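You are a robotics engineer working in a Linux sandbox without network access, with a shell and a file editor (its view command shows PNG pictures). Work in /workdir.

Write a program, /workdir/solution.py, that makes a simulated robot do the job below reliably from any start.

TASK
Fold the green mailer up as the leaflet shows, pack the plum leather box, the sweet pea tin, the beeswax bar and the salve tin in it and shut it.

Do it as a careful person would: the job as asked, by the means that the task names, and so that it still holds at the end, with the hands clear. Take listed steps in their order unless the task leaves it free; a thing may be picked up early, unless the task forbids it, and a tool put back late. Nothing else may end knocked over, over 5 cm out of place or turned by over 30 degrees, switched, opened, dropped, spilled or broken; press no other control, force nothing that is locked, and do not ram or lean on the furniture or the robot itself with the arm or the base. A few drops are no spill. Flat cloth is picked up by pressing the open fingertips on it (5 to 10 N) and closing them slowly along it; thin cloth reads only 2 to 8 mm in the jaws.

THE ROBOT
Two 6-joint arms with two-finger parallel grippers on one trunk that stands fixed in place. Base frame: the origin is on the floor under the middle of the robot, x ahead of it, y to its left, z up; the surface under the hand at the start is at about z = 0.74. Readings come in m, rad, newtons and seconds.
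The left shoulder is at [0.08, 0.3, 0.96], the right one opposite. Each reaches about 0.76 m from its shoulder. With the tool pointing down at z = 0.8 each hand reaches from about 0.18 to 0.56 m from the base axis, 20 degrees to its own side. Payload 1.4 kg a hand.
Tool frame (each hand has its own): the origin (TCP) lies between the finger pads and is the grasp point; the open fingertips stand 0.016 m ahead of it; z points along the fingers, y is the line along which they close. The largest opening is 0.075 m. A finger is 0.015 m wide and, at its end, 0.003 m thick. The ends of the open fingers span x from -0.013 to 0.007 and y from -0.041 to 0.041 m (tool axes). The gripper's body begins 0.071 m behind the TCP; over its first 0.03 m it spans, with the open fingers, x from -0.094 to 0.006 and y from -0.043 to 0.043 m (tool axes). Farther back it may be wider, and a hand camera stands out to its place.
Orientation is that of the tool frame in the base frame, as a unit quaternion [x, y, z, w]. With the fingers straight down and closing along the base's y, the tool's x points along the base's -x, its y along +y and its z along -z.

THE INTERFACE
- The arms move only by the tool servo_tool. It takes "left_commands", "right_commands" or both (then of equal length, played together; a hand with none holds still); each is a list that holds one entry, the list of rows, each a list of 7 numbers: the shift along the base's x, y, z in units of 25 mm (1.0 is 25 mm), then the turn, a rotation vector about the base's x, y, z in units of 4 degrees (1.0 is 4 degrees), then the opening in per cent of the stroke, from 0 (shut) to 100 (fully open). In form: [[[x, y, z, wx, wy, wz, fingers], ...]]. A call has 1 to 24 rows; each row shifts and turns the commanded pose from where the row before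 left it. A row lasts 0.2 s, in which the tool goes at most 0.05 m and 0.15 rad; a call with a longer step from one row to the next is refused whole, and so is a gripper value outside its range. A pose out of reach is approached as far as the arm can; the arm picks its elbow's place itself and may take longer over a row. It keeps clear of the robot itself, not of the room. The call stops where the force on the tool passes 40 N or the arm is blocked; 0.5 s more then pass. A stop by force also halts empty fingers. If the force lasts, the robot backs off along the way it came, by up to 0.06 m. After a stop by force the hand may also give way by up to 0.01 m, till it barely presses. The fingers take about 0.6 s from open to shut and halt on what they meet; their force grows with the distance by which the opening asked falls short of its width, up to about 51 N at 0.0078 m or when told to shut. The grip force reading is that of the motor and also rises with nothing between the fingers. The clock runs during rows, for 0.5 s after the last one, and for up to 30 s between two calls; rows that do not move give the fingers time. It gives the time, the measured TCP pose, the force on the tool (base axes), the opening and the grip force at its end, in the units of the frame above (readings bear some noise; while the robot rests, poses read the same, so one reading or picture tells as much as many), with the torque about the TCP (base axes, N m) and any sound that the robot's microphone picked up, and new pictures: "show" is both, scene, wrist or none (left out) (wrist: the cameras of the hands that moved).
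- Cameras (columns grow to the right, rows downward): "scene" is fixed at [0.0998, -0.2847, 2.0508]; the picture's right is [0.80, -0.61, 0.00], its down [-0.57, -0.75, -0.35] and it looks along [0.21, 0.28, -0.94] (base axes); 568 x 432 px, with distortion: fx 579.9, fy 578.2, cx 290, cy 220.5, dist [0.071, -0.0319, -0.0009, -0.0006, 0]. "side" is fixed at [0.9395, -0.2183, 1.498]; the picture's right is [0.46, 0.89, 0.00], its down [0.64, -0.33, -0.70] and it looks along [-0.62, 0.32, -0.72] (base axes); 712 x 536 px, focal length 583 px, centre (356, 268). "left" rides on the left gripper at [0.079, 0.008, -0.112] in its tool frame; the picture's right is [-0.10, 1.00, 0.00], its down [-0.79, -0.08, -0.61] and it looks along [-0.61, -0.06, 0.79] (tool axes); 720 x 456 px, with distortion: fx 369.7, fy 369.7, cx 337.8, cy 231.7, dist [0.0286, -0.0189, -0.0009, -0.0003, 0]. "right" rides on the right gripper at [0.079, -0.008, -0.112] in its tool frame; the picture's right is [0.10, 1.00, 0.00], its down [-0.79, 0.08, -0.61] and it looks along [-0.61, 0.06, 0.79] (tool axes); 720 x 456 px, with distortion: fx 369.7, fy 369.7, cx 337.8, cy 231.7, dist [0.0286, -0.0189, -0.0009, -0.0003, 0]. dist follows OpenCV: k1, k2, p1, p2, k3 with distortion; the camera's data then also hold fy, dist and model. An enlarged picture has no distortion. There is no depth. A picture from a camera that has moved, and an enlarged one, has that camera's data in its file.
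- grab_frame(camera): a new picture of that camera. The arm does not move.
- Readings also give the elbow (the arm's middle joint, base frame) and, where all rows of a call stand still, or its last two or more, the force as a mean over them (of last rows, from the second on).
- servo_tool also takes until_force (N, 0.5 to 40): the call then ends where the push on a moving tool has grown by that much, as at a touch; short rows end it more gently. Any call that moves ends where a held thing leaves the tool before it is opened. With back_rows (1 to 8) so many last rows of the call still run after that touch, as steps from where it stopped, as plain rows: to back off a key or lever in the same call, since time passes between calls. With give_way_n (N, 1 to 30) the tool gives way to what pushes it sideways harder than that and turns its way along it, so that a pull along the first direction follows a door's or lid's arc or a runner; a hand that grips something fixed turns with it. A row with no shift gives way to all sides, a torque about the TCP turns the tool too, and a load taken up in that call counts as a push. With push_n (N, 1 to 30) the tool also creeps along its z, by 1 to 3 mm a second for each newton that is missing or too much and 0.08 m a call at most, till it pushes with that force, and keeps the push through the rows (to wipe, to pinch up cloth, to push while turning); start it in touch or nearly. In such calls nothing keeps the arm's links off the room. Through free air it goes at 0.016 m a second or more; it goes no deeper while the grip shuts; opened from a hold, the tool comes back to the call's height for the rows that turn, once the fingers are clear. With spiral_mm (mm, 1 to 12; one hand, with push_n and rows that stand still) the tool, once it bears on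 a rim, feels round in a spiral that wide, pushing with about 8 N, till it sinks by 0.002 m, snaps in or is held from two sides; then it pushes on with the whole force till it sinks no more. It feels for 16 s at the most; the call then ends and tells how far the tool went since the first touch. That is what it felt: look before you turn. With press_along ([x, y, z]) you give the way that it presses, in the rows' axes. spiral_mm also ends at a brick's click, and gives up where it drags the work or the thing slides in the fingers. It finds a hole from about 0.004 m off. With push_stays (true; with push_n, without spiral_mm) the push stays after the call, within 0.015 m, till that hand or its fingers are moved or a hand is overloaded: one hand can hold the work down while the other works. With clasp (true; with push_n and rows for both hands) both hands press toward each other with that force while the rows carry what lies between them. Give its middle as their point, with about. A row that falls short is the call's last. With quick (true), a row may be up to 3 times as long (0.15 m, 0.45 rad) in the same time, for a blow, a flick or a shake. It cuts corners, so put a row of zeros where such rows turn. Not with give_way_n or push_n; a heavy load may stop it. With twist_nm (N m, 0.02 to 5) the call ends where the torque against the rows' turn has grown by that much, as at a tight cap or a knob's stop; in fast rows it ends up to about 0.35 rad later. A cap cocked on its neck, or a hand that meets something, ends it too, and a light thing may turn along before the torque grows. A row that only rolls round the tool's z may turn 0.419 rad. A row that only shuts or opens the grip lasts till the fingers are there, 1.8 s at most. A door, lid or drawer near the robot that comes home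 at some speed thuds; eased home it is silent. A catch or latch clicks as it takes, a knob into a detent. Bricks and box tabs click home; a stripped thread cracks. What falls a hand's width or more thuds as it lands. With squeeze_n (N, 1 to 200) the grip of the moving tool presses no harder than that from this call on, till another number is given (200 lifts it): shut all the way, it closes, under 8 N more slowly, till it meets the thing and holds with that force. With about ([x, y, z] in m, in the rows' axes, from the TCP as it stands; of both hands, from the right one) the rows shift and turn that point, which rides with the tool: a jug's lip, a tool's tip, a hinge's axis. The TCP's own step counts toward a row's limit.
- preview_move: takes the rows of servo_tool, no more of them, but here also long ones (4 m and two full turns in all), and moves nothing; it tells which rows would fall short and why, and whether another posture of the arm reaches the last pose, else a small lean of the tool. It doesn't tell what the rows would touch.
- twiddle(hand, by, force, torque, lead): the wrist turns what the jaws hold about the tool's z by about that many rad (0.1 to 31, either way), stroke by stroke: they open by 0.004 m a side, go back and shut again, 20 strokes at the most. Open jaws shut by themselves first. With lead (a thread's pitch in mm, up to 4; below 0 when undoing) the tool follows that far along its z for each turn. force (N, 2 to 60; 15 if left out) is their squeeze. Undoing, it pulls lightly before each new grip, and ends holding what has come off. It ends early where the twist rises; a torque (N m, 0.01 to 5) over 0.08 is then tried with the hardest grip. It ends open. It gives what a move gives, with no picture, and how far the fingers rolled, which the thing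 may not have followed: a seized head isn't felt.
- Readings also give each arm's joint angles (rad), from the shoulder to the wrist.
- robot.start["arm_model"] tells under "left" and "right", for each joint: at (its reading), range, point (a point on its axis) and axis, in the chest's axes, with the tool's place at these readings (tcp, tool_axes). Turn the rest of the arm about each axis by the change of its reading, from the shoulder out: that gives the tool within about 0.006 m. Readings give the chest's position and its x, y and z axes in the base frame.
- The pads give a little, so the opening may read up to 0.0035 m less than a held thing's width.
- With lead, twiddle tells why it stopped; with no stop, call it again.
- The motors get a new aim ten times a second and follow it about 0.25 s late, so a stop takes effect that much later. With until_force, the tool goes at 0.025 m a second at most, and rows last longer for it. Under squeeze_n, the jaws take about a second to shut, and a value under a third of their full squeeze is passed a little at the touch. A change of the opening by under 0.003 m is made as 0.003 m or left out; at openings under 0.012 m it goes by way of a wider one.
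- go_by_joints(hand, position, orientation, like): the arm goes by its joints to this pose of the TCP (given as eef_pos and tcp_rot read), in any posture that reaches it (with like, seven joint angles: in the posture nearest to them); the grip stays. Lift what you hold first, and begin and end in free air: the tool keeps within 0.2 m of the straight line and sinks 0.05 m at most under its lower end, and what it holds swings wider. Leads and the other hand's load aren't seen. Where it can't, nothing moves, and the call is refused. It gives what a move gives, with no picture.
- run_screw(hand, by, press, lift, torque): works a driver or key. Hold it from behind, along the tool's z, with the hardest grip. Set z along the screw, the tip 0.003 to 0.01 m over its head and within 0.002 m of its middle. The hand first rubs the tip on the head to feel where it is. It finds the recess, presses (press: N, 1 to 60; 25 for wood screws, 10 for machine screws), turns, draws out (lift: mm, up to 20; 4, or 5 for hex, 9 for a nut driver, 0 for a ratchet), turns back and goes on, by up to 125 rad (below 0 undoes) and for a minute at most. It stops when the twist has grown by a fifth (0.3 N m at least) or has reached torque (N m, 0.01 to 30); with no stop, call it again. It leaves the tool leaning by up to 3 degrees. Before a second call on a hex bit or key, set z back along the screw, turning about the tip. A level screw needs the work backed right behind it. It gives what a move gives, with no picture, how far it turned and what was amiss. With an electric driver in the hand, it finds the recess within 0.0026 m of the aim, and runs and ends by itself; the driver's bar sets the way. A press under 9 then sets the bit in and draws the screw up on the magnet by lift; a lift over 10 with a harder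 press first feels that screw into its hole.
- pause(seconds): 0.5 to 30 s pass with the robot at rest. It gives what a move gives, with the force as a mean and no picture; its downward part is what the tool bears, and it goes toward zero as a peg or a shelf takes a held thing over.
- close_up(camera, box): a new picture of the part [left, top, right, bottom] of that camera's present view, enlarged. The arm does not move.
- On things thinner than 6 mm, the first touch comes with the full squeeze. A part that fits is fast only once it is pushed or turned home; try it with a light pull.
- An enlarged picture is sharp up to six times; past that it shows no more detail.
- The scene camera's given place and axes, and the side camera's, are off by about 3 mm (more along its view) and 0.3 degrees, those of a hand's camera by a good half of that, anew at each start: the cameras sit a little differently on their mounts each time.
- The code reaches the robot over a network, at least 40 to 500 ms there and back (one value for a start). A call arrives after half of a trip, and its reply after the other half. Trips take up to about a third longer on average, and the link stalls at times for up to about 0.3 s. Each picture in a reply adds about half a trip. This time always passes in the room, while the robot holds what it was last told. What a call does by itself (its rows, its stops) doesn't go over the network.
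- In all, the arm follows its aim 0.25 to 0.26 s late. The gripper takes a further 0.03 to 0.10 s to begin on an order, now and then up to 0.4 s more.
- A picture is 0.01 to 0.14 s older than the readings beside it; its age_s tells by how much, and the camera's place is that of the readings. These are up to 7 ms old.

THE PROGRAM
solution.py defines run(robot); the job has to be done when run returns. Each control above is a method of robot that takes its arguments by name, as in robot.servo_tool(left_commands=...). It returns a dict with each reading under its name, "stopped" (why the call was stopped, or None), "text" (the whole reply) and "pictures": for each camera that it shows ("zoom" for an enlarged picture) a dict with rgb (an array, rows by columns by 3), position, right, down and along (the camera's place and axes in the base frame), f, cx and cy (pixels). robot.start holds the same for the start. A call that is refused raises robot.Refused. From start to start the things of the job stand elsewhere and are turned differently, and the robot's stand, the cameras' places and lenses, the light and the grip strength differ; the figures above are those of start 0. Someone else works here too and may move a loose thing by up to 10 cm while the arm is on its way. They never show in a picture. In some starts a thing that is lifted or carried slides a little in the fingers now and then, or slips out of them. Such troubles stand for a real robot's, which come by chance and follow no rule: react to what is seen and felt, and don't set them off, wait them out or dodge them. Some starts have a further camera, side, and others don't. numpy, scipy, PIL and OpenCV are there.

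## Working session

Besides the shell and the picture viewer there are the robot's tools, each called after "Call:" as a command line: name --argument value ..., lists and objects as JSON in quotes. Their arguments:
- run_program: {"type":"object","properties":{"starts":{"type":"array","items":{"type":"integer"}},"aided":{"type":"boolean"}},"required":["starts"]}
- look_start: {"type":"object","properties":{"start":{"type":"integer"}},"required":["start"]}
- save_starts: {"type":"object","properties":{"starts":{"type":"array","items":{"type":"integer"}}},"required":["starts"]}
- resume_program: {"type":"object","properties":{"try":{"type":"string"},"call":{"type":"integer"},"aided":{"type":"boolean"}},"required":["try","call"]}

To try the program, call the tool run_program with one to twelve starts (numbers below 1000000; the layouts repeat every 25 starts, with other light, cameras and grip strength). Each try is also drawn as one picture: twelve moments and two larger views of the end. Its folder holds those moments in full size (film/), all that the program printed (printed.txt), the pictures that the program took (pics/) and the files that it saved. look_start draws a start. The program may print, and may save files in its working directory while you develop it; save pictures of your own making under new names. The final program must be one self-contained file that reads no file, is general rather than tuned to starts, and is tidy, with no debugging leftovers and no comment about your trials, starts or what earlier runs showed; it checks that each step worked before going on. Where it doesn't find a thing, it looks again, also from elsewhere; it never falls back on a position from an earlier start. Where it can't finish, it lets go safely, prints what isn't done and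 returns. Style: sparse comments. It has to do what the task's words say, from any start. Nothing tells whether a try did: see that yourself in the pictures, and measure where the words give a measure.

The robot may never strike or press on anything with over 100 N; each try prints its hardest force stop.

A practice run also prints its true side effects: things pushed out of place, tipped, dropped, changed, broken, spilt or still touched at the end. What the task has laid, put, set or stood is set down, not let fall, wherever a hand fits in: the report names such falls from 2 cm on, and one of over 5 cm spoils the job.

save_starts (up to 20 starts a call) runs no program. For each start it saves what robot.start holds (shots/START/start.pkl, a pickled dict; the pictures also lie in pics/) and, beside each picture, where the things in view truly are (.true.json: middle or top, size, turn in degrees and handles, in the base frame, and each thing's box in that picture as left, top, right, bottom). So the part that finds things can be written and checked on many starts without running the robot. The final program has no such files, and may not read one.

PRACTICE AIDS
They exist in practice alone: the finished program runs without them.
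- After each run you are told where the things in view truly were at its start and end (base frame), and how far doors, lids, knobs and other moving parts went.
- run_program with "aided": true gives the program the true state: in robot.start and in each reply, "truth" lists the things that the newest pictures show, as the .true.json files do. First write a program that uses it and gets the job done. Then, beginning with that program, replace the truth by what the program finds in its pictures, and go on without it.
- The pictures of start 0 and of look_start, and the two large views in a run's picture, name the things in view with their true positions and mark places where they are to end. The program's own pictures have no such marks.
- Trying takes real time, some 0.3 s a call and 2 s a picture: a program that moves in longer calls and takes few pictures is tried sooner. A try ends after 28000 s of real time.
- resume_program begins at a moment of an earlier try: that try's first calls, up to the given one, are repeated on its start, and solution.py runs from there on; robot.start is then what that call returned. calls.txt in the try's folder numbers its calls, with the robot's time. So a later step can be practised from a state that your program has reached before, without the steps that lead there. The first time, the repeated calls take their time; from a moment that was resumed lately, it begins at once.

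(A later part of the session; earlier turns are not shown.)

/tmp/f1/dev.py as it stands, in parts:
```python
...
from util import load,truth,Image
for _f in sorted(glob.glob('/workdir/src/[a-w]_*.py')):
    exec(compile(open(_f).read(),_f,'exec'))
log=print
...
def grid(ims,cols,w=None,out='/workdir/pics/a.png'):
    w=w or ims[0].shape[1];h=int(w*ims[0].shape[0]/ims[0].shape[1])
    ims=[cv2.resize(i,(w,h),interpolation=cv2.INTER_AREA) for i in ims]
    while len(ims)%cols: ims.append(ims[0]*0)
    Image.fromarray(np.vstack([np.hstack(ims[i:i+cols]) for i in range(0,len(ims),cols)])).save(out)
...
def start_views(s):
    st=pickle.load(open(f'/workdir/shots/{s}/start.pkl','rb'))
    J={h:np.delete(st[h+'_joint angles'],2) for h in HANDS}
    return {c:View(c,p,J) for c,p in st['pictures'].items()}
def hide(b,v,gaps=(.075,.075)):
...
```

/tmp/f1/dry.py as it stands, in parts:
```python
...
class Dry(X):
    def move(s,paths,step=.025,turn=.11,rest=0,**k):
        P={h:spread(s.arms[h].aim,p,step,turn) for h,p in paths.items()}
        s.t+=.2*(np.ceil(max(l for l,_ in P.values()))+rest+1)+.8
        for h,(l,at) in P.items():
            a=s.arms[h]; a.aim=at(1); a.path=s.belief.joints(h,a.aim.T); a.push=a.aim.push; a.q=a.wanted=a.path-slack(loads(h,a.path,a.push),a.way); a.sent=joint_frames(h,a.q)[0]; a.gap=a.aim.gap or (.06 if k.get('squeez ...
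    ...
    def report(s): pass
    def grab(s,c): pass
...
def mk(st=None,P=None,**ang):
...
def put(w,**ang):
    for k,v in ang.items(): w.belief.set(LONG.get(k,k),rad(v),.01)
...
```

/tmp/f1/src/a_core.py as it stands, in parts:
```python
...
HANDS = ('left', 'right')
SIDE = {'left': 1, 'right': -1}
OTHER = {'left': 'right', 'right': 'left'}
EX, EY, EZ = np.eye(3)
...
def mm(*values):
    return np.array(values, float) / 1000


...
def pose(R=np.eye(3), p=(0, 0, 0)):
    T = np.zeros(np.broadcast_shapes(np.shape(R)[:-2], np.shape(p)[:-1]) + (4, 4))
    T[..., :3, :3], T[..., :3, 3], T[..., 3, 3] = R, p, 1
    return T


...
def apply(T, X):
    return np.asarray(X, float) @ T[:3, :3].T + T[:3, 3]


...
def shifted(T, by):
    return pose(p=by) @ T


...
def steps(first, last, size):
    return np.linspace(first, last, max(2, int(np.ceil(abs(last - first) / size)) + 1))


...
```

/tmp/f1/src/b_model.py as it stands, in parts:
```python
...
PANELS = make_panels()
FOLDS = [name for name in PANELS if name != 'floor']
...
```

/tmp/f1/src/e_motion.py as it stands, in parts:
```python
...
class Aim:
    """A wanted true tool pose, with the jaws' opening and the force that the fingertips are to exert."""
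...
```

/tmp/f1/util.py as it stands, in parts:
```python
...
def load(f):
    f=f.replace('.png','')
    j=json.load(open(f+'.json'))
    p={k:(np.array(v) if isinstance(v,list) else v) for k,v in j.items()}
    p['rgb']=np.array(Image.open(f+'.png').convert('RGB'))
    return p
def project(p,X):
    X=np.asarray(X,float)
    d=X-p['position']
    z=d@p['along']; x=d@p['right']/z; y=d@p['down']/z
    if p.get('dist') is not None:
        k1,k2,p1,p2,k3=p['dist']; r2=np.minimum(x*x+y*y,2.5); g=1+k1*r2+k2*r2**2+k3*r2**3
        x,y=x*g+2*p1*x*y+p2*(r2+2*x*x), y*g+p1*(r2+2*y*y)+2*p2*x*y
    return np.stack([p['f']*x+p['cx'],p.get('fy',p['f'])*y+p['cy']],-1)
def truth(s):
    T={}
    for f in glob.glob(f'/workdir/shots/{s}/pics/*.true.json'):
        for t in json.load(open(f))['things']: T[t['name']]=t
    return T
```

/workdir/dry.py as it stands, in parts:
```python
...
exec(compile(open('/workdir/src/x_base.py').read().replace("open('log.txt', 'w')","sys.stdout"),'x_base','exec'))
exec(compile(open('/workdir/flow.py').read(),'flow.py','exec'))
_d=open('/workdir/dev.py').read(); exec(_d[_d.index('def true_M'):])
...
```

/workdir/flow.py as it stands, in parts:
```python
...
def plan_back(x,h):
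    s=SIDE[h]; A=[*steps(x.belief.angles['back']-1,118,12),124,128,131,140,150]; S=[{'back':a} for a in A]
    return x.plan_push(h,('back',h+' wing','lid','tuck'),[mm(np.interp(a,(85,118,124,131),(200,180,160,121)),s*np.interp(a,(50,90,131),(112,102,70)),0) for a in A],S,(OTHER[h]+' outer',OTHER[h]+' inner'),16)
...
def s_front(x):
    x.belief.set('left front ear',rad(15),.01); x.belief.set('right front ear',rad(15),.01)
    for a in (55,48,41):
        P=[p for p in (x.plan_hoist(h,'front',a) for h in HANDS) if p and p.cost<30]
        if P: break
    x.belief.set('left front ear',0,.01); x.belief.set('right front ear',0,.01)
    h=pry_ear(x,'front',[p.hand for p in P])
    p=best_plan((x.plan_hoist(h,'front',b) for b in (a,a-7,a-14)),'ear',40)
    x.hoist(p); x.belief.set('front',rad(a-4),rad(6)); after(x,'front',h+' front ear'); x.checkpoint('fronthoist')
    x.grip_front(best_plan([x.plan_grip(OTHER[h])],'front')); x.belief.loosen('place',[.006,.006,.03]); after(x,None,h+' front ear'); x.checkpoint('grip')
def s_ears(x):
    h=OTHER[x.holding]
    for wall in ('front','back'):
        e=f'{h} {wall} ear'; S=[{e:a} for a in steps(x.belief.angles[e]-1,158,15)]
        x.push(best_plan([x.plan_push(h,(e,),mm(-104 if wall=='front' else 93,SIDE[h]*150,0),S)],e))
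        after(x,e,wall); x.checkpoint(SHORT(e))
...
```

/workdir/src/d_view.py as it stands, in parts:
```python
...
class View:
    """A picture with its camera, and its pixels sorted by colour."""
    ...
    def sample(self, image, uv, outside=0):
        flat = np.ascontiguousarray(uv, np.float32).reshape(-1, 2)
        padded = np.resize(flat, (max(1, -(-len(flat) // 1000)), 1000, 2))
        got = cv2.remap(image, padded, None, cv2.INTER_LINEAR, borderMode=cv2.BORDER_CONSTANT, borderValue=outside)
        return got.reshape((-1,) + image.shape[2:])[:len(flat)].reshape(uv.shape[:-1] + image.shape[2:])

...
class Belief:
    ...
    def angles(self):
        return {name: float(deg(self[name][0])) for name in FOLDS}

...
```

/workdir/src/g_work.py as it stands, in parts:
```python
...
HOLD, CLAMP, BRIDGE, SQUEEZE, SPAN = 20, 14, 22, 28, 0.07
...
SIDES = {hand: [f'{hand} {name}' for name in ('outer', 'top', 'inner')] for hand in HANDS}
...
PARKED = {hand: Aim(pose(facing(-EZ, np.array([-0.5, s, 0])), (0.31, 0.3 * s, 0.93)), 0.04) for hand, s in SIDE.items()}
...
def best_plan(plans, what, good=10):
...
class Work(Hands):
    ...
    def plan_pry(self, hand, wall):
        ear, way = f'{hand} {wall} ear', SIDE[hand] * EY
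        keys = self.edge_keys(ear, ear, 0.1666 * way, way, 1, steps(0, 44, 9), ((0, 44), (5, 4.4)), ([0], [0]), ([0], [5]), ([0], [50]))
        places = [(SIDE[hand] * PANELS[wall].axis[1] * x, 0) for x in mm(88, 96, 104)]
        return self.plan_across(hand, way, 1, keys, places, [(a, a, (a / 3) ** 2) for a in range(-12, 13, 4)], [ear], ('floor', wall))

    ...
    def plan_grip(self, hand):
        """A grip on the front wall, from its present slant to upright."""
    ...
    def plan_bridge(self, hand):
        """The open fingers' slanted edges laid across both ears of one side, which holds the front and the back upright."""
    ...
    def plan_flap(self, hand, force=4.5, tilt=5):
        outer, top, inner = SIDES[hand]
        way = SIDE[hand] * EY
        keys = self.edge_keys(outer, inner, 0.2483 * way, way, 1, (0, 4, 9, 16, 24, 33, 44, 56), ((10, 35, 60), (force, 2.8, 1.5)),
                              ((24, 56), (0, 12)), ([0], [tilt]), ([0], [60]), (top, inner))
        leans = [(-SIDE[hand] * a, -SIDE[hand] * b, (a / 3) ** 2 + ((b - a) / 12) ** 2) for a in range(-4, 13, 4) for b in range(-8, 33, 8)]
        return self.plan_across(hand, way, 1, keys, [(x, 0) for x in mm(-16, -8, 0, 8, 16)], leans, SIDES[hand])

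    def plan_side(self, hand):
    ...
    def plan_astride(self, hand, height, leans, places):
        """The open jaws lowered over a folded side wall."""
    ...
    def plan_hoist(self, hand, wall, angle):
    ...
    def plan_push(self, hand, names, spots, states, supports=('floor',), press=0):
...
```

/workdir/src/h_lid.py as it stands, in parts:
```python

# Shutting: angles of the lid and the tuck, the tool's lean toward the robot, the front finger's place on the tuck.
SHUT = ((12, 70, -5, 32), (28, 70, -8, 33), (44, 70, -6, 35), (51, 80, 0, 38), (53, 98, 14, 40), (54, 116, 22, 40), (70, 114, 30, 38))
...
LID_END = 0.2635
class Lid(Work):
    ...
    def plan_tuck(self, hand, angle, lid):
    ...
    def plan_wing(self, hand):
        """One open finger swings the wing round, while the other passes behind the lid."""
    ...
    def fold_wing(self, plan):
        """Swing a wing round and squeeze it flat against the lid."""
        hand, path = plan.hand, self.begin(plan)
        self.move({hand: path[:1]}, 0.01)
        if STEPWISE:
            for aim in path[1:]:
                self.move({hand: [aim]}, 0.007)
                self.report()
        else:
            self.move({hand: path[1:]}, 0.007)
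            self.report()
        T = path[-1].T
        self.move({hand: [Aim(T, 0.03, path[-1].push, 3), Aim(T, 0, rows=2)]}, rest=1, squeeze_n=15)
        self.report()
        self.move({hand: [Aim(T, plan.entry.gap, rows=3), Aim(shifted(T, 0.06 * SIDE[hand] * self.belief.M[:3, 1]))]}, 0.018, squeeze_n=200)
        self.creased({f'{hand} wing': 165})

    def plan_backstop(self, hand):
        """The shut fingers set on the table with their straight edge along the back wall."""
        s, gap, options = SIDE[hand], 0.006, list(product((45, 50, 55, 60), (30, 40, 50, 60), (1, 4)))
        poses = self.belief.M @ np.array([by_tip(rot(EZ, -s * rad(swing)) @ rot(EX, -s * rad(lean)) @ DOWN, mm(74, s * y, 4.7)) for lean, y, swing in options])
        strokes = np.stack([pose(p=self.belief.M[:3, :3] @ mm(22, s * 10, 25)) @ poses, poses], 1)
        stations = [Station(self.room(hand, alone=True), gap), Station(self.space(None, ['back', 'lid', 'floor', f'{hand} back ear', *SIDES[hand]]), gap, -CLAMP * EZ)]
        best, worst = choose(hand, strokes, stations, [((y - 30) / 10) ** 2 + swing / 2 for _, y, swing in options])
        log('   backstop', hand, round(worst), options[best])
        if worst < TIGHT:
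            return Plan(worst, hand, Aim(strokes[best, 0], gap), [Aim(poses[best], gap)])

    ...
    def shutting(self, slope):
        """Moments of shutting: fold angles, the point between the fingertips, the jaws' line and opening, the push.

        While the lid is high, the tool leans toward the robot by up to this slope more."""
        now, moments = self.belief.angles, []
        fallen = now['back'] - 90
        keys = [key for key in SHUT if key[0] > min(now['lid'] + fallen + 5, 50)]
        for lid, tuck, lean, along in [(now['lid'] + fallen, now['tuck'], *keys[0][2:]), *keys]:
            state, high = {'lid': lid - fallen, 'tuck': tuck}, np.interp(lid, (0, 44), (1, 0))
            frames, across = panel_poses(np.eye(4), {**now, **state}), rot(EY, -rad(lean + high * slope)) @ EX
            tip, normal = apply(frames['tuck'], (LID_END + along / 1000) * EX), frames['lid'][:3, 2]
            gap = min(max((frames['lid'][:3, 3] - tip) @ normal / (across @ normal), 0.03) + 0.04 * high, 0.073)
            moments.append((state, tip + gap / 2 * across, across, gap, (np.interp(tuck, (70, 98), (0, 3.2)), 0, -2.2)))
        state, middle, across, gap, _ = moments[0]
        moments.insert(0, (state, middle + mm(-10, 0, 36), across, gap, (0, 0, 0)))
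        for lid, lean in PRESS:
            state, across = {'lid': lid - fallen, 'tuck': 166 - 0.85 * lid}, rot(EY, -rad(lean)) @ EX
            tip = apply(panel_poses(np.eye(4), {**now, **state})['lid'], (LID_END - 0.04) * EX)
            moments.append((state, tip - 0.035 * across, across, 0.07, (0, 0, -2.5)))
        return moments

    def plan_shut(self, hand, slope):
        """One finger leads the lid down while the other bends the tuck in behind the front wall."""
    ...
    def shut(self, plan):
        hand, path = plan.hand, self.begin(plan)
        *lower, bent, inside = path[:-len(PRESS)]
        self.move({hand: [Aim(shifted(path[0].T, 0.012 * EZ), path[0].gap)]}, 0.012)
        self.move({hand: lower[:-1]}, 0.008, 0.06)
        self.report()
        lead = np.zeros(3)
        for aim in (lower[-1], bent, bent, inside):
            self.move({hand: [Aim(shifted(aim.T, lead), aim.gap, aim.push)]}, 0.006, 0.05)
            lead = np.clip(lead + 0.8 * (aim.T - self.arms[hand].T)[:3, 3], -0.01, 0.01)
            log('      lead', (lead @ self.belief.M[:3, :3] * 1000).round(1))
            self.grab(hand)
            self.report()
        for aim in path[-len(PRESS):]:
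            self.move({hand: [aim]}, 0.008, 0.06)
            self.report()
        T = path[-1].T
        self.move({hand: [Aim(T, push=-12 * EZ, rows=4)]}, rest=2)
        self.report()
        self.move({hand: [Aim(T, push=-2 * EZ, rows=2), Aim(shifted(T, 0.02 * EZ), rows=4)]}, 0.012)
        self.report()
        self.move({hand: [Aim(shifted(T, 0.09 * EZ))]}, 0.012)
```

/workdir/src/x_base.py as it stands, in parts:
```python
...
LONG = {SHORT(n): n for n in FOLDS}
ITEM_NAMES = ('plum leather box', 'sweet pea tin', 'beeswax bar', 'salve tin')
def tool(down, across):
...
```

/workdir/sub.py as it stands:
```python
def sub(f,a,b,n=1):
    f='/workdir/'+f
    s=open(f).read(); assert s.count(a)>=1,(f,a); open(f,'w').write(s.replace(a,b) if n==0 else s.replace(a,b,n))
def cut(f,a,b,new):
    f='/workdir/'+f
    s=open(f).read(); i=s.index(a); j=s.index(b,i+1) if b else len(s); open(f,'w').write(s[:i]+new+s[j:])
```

```bash
cd /workdir; sed -E 's/ (L|R)(be|fe|inner|outer|top):[0-9?()-]+//g' runs/041_start22/log.txt | cut -c1-220; ls runs/041_start22/pics | tr '\n' ' '
```

```text
485 902s l [-2, 104, 40] e[-1, -1, -2] F[1, -1, -2] g9  
486 904s l [-2, 104, 39] e[-2, -1, -2] F[2, -1, -1] g33  
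487 906s l [-2, 104, 92] e[-1, -1, 0] F[-1, 0, -3] g33  
   backstop left 0 (60, 50, 1)
   backstop right 0 (60, 50, 1)
488 912s l [-109, 316, 174] e[0, 0, 0] F[0, 0, -2] g40 r [95, -60, 29] e[-1, 0, -1] F[0, -1, 1] g5  
   LOOK [60, 50] 489 912s dM [0.4, -0.1] 0.1  Lwing:97 Rwing:97 back:89 front:90 lid:-1 tuck:51
490 914s r [82, -50, 14] e[1, 0, 2] F[6, -1, -4] g5  
491 917s r [75, -51, 7] e[1, -1, 2] F[-1, -4, 16] g4  
   shut left 15 405 (-35, 20, 0, -1) [70, 70, 60, 52, 53, 61, 53, 45, 48, 70, 70, 70]
   shut left 25 0 (-50, 30, 20, 1) [70, 70, 60, 50, 53, 61, 53, 45, 48, 70, 70, 70]
   shut left 35 0 (-50, 20, 20, 1) [70, 70, 60, 49, 53, 61, 53, 45, 48, 70, 70, 70]
492 923s l [69, -58, 270] e[-3, -3, -1] F[-6, 7, -4] g70  
   LOOK [43, 39] 493 923s dM [1.2, -0.8] 0.1  Lwing:97? Rwing:97 back:89 front:90 lid:-1 tuck:51
494 926s l [79, -53, 242] e[-3, 2, -5] F[7, -7, 4] g70  
495 931s l [-39, -53, 123] e[-7, 2, -5] F[4, -5, 2] g62  
   MID 496 931s dM [0.2, -0.8] -0.9  Lwing:96 Rwing:96 back:91(89) front:90 lid:57(-1) tuck:68(51)
      force left [ 1.7  0.3 -0.3] ff [ 1.1  0.  -2.2]
497 934s l [-39, -53, 116] e[-8, 2, -5] F[0, -4, 3] g54  
      lead [ 6.1 -1.7  3.9]
   MID 499 934s dM [2.2, -0.8] 0.1  Lwing:96 Rwing:96 back:91(89) front:90 lid:61(-1) tuck:83(51)
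      force left [ 4.2 -0.2 -2. ] ff [ 3.2  0.  -2.2]
500 937s l [-37, -54, 112] e[-17, 3, -8] F[-2, -4, 4] g46  
      lead [10.1 -3.3  6.9]
   MID 502 937s dM [2.2, -0.8] 0.1  Lwing:96 Rwing:96 back:90 front:90 lid:64(-1) tuck:98(51)
      force left [ 5.9 -0.3 -2.4] ff [ 3.2  0.  -2.2]
503 940s l [-31, -53, 114] e[-15, 6, -9] F[-11, 6, 2] g46  
      lead [10.2 -5.3  8.6]
   MID 505 940s dM [2.2, -0.8] 0.1  Lwing:96 Rwing:96 back:89 front:90 lid:62(-1) tuck:108(51)
      force left [ 5.8 -0.7 -2.1] ff [ 3.2  0.  -2.2]
506 944s l [-35, -54, 84] e[-12, 7, -13] F[-1, -4, 2] g49  
      lead [10.2 -6.5 10. ]
   MID 508 944s dM [2.2, -0.8] 0.1  Lwing:96 Rwing:96 back:89 front:90 lid:78(-1) tuck:110(51)
      force left [ 4.6 -0.3 -1.2] ff [ 3.2  0.  -2.2]
509 948s l [-51, -49, 86] e[0, 6, -7] F[-4, 5, 1] g70  
   MID 510 948s dM [1.2, -0.8] 0.1  Lwing:96 Rwing:96 back:90 front:90 lid:76(-1) tuck:100(51)
      force left [-0.2 -0.8 -2. ] ff [ 0.   0.  -2.5]
511 950s l [-54, -49, 80] e[1, 6, -3] F[-4, 4, 3] g70  
   MID 512 950s dM [1.2, -0.8] 0.1  Lwing:96 Rwing:96 back:90 front:90 lid:81(-1) tuck:97(51)
      force left [-0.5 -1.2 -2.8] ff [ 0.   0.  -2.5]
513 952s l [-54, -50, 81] e[2, 5, 11] F[-6, 7, 8] g70  
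   MID 514 952s dM [1.2, -0.8] 0.1  Lwing:96 Rwing:97 back:90 front:90 lid:81(-1) tuck:97(51)
      force left [ 0.4 -2.4 -7.2] ff [ 0.   0.  -2.5]
515 955s l [-52, -52, 83] e[4, 4, 13] F[-4, 4, 17] g70  
   MID 516 955s dM [2.2, -0.8] 0.1  Lwing:96 Rwing:97 back:90 front:90 lid:82(-1) tuck:96(51)
517 958s l [-56, -54, 88] e[0, 2, -2] F[0, 0, -4] g70  
   MID 518 958s dM [1.2, -0.8] 0.1  Lwing:96 Rwing:97 back:90 front:90 lid:81(-1) tuck:97(51)
519 962s l [-55, -55, 158] e[1, 0, -2] F[-1, 0, -2] g70  
   LOOK [349, 272] 523 962s dM [-0.6, -0.1] 0.1  Lwing:96 Rwing:97 back:90 front:90 lid:81 tuck:97(90)
CHECKPOINT shut 523 t=961.5 05:45:50 cpu 8
524 969s r [99, -52, 26] e[0, -2, -3] F[-7, 2, 2] g5  
525 974s l [-109, 314, 174] e[-2, -1, 0] F[4, -1, 1] g40 r [-87, -286, 177] e[-1, -1, 3] F[4, -1, 0] g40  
   LOOK [455, 396] 529 974s dM [-1.0, 0.9] 0.0  Lwing:96 Rwing:96 back:90 front:90 lid:81 tuck:97
CHECKPOINT end 529 t=974.3 05:46:27 cpu 9
END 05:46:27 cpu 9
539_right.json 539_right.png 544_right.json 544_right.png 548_left.json 548_left.png 551_zoom.json 551_zoom.png 553_left.json 553_left.png 554_zoom.json 554_zoom.png 556_left.json 556_left.png 557_zoom.json 557_zoom.png 560_left.json 560_left.png 561_zoom.json 561_zoom.png 563_left.json 563_left.png 564_zoom.json 564_zoom.png 566_zoom.json 566_zoom.png 568_zoom.json 568_zoom.png 570_zoom.json 570_zoom.png 572_zoom.json 572_zoom.png 574_zoom.json 574_zoom.png 576_zoom.json 576_zoom.png 577_zoom.json 577_zoom.png 578_left.json 578_left.png 579_right.json 579_right.png 582_zoom.json 582_zoom.png 583_zoom.json 583_zoom.png 584_left.json 584_left.png 585_right.json 585_right.png 
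```

View /workdir/runs/041_start22/film.png

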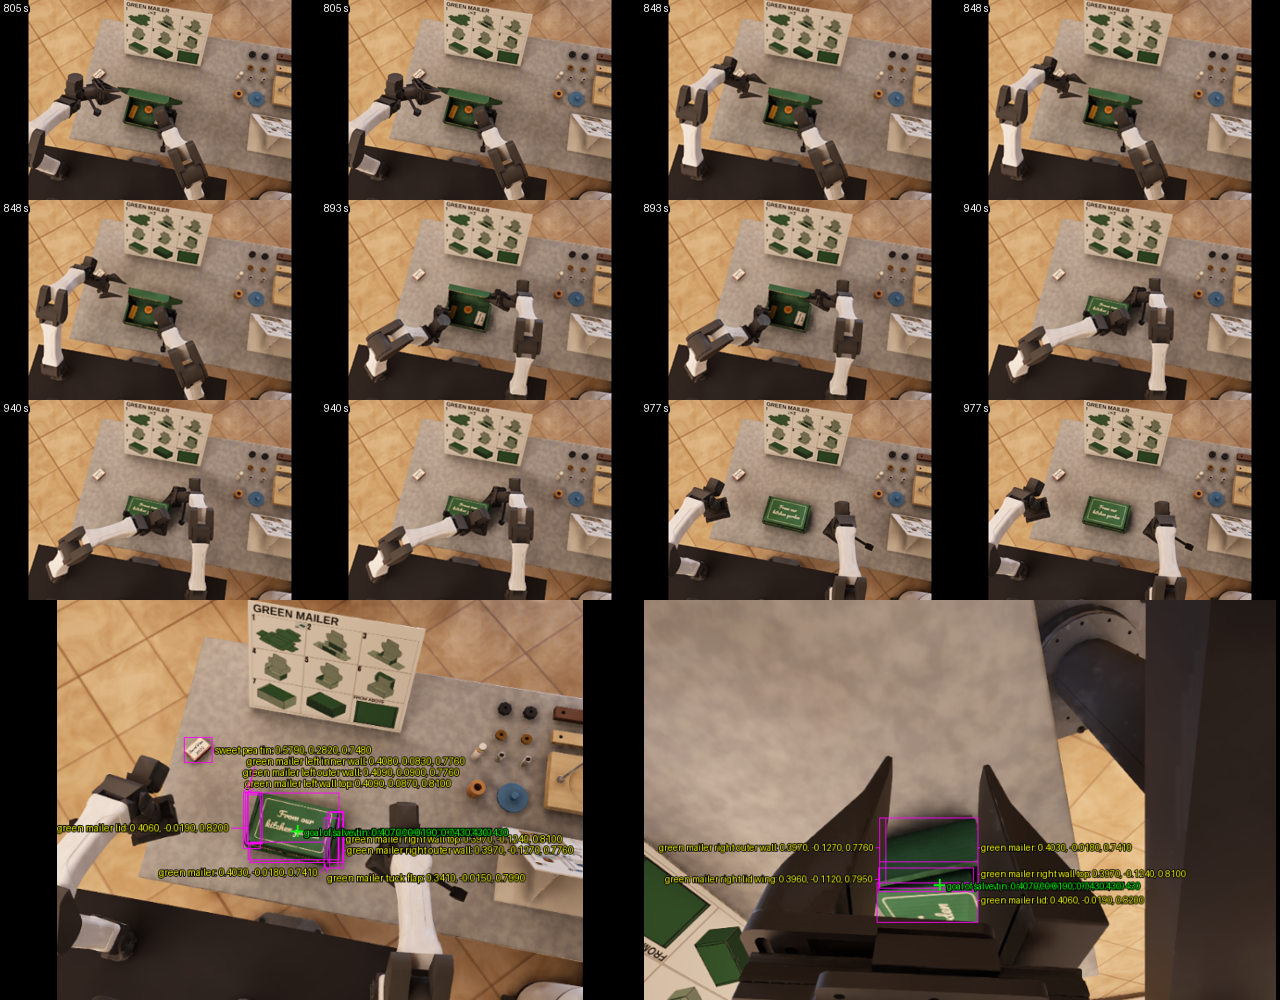

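```bash
cd /workdir
cat > /tmp/e1.py <<'EOF'
from sub import *
cut('src/h_lid.py',"# Shutting:","LID_END","""# Shutting: angles of the lid and the tuck, the tool's lean toward the robot, the push away from the robot.
SHUT = ((12, 68, -5, 0), (28, 68, -8, 0), (42, 68, -6, 0.5), (48, 80, 0, 2.5), (50, 96, 12, 4.2), (51, 108, 19, 5), (52, 115, 22, 5.3), (68, 113, 30, 4.8))
PRESS = ((72, 14), (81, 8), (90, 4))
""")
sub('src/h_lid.py',"keys = [key for key in SHUT if key[0] > min(now['lid'] + fallen + 5, 50)]","keys = [key for key in SHUT if key[0] > min(now['lid'] + fallen + 5, 47)]")
sub('src/h_lid.py',"for lid, tuck, lean, along in [(now['lid'] + fallen, now['tuck'], *keys[0][2:]), *keys]:","for lid, tuck, lean, force in [(now['lid'] + fallen, now['tuck'], keys[0][2], 0), *keys]:")
sub('src/h_lid.py',"(LID_END + along / 1000) * EX","(LID_END + 0.037) * EX")
sub('src/h_lid.py',"(np.interp(tuck, (70, 98), (0, 3.2)), 0, -2.2)","(force, 0, -1.6)")
sub('src/h_lid.py',"""        self.move({hand: lower[:-1]}, 0.008, 0.06)
        self.report()
        lead = np.zeros(3)
        for aim in (lower[-1], bent, bent, inside):
            self.move({hand: [Aim(shifted(aim.T, lead), aim.gap, aim.push)]}, 0.006, 0.05)
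            lead = np.clip(lead + 0.8 * (aim.T - self.arms[hand].T)[:3, 3], -0.01, 0.01)
            log('      lead', (lead @ self.belief.M[:3, :3] * 1000).round(1))
            self.grab(hand)
            self.report()
        for aim in path[-len(PRESS):]:
            self.move({hand: [aim]}, 0.008, 0.06)
            self.report()
""","""        self.move({hand: lower[:-2]}, 0.008, 0.06)
        self.report()
        lead = np.zeros(3)
        for aim in (*lower[-2:], bent, inside):
            self.move({hand: [Aim(shifted(aim.T, lead), aim.gap, aim.push)]}, 0.006, 0.05)
            lead = np.clip(lead + 0.9 * (aim.T - self.arms[hand].T)[:3, 3], -0.02, 0.02)
            log('      lead', (lead @ self.belief.M[:3, :3] * 1000).round(1))
            self.report()
        self.move({hand: path[-len(PRESS):]}, 0.008, 0.06)
        self.report()
""")
sub('src/h_lid.py',"[Aim(T, 0.03, path[-1].push, 3), Aim(T, 0, rows=2)]}, rest=1, squeeze_n=15)","[Aim(T, 0.03, path[-1].push, 3), Aim(T, 0.016, rows=2)]}, rest=2, squeeze_n=200)")
sub('src/h_lid.py',"0.06 * SIDE[hand] * self.belief.M[:3, 1]))]}, 0.018, squeeze_n=200)","0.06 * SIDE[hand] * self.belief.M[:3, 1]))]}, 0.018)")
sub('src/h_lid.py',"""wing': 165})""","""wing': 158})""")
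EOF
PYTHONPATH=. python3 /tmp/e1.py
mkdir -p /tmp/f2; rm -rf /tmp/f2/*; cp -r src flow.py util.py dev.py /tmp/f2/; sed 's#/workdir/src#/tmp/f2/src#g; s#/workdir/flow.py#/tmp/f2/flow.py#' dry.py > /tmp/f2/dry.py
cat > /tmp/f2/feas.py <<'EOF'
from dry import *
def first(gen,good=25):
    try: return best_plan(gen,'',good)
    except Failure: return None
def sethold(w,h,aim):
    w.move({h:[aim]}); w.holding,w.firm=h,True
def ear(w,h,wall):
    e=f'{h} {wall} ear'; return w.plan_push(h,(e,),mm(-104 if wall=='front' else 93,SIDE[h]*150,0),[{e:a} for a in steps(w.belief.angles[e]-1,158,15)])
def one(P,B):
    A=OTHER[B]; w=mk(None,P); R={}; w.bounds=mm(100,100,900); w.home=shifted(w.M,-.03*EX)
    def n(k,p): R[k]=p and round(p.cost); return p
    put(w,back=24)
    n('backB',plan_back(w,B)); n('backA',plan_back(w,A)); put(w,back=84)
    n('fpry',w.plan_pry(B,'front')); put(w,**{B+' front ear':16})
    p=n('fhoist',first(w.plan_hoist(B,'front',a) for a in (55,48,41)))
    if p: sethold(w,B,Aim(p.path[-1].T,0.06))
    put(w,front=48); p=n('grip',w.plan_grip(A)); w.holding=None
    if not p: p=w.plan_grip(A)
    put(w,front=87,back=78)
    if p:
        w.move({B:[PARKED[B]]}); sethold(w,A,Aim(p.path[-1].T,0,-CLAMP*EZ))
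        n('Bfe',ear(w,B,'front')); put(w,**{B+' front ear':86}); n('Bbe',ear(w,B,'back'))
    put(w,**{B+' front ear':86,B+' back ear':86}); p=n('bridge',w.plan_bridge(B))
    put(w,back=90,front=90)
    if p:
        sethold(w,B,Aim(p.path[-1].T,.066,-BRIDGE*EZ)); w.move({A:[PARKED[A]]})
        n('Afe',ear(w,A,'front')); put(w,**{A+' front ear':86}); n('Abe',ear(w,A,'back')); put(w,**{A+' back ear':86})
        n('Aflap',w.plan_flap(A)); put(w,**{A+' outer':22,A+' top':17}); p=n('Aside',w.plan_side(A))
        if p:
            put(w,**{k:90 for k in SIDES[A]}); sethold(w,A,Aim(shifted(p.path[-1].T,-.006*EZ),0,-CLAMP*EZ)); w.move({B:[PARKED[B]]})
            n('Bflap',w.plan_flap(B)); put(w,**{B+' outer':22,B+' top':17}); n('Bside',w.plan_side(B))
    w.holding=None; put(w,**{k:90 for k in FOLDS if k.split()[-1] in ('ear','outer','top','inner')}); w.move({h:[PARKED[h]] for h in HANDS})
    for h in HANDS:
        put(w,tuck=0,Lwing=0,Rwing=0); o=OTHER[h]; w.holding=None
        p=n('|'+h[0]+'hold',w.plan_astride(h, 42, (42, 34, 50, 26, 58), (-12, -24, 0, -36)))
        if p: sethold(w,h,Aim(p.path[0].T,0,-CLAMP*EZ))
        n('tuck',first((w.plan_tuck(o,*v) for v in ((110,-13),(102,-15),(96,-20))),15)); put(w,tuck=51)
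        n('wing',w.plan_wing(o)); put(w,**{o+' wing':86}); w.holding=None
        p=n(o[0]+'hold2',w.plan_astride(o, 42, (42, 34, 50, 26, 58), (-12, -24, 0, -36)))
        if p: sethold(w,o,Aim(p.path[0].T,0,-CLAMP*EZ))
        n('wing2',w.plan_wing(h)); put(w,**{h+' wing':86}); w.holding=None
        p=n('stop',w.plan_backstop(h))
        if p: sethold(w,h,Aim(p.path[0].T,.006,-CLAMP*EZ)); n('shut',first(w.plan_shut(o,a) for a in (25,35,15)))
        R.update({k+h[0]:R.pop(k) for k in list(R)[list(R).index('|'+h[0]+'hold'):]})
    return R
for x in eval(sys.argv[1]):
  for y in (0,.05,-.05):
    for yaw in (0,6,-6,12,-12,18):
        R=one((x,y,yaw),'right')
        print(x,y,yaw,' '.join(f'{k}:{"X" if v is None else v}' for k,v in R.items() if v is None or v>19),flush=True)
EOF
cd /tmp/f2; export OMP_NUM_THREADS=1 OPENBLAS_NUM_THREADS=1; nohup python3 feas.py "(.40,.42,.38,.44,.36)" > /workdir/feas_c.txt 2>&1 &
cd /workdir; cat util.py; python3 - <<'EOF'
from dev import *
ims=[]
for s in range(25):
    st=pickle.load(open(f'shots/{s}/start.pkl','rb')); v=View('scene',st['pictures']['scene'])
    xs,ys=np.meshgrid(np.linspace(.85,.1,250),np.linspace(.6,-.6,400),indexing='ij')
    uv=v.project(np.stack([xs,ys,0*xs+.74],-1)); im=v.sample(np.asarray(st['pictures']['scene']['rgb']),uv).copy()
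    M=pose(p=(.40,0,.74))
    for n,p in PANELS.items():
        if n in ('lid','tuck') or 'wing' in n: continue
        X=apply(M,np.c_[p.rings[0],0*p.rings[0][:,0]]); cv2.polylines(im,[np.c_[(.6-X[:,1])/1.2*400,(.85-X[:,0])/.75*250].astype(np.int32)],True,(255,255,0),1)
    for n,t in truth(s).items():
        if n in ('plum leather box', 'sweet pea tin', 'beeswax bar', 'salve tin'): c=t['centre']; cv2.circle(im,(int((.6-c[1])/1.2*400),int((.85-c[0])/.75*250)),14,(255,0,255),1)
    cv2.putText(im,str(s),(4,16),0,.6,(255,255,255),2); ims.append(im)
grid(ims,5,380)
EOF
```

```text
import json,glob,pickle,numpy as np,cv2
from PIL import Image
def load(f):
    f=f.replace('.png','')
    j=json.load(open(f+'.json'))
    p={k:(np.array(v) if isinstance(v,list) else v) for k,v in j.items()}
    p['rgb']=np.array(Image.open(f+'.png').convert('RGB'))
    return p
def project(p,X):
    X=np.asarray(X,float)
    d=X-p['position']
    z=d@p['along']; x=d@p['right']/z; y=d@p['down']/z
    if p.get('dist') is not None:
        k1,k2,p1,p2,k3=p['dist']; r2=np.minimum(x*x+y*y,2.5); g=1+k1*r2+k2*r2**2+k3*r2**3
        x,y=x*g+2*p1*x*y+p2*(r2+2*x*x), y*g+p1*(r2+2*y*y)+2*p2*x*y
    return np.stack([p['f']*x+p['cx'],p.get('fy',p['f'])*y+p['cy']],-1)
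def truth(s):
    T={}
    for f in glob.glob(f'/workdir/shots/{s}/pics/*.true.json'):
        for t in json.load(open(f))['things']: T[t['name']]=t
    return T
```

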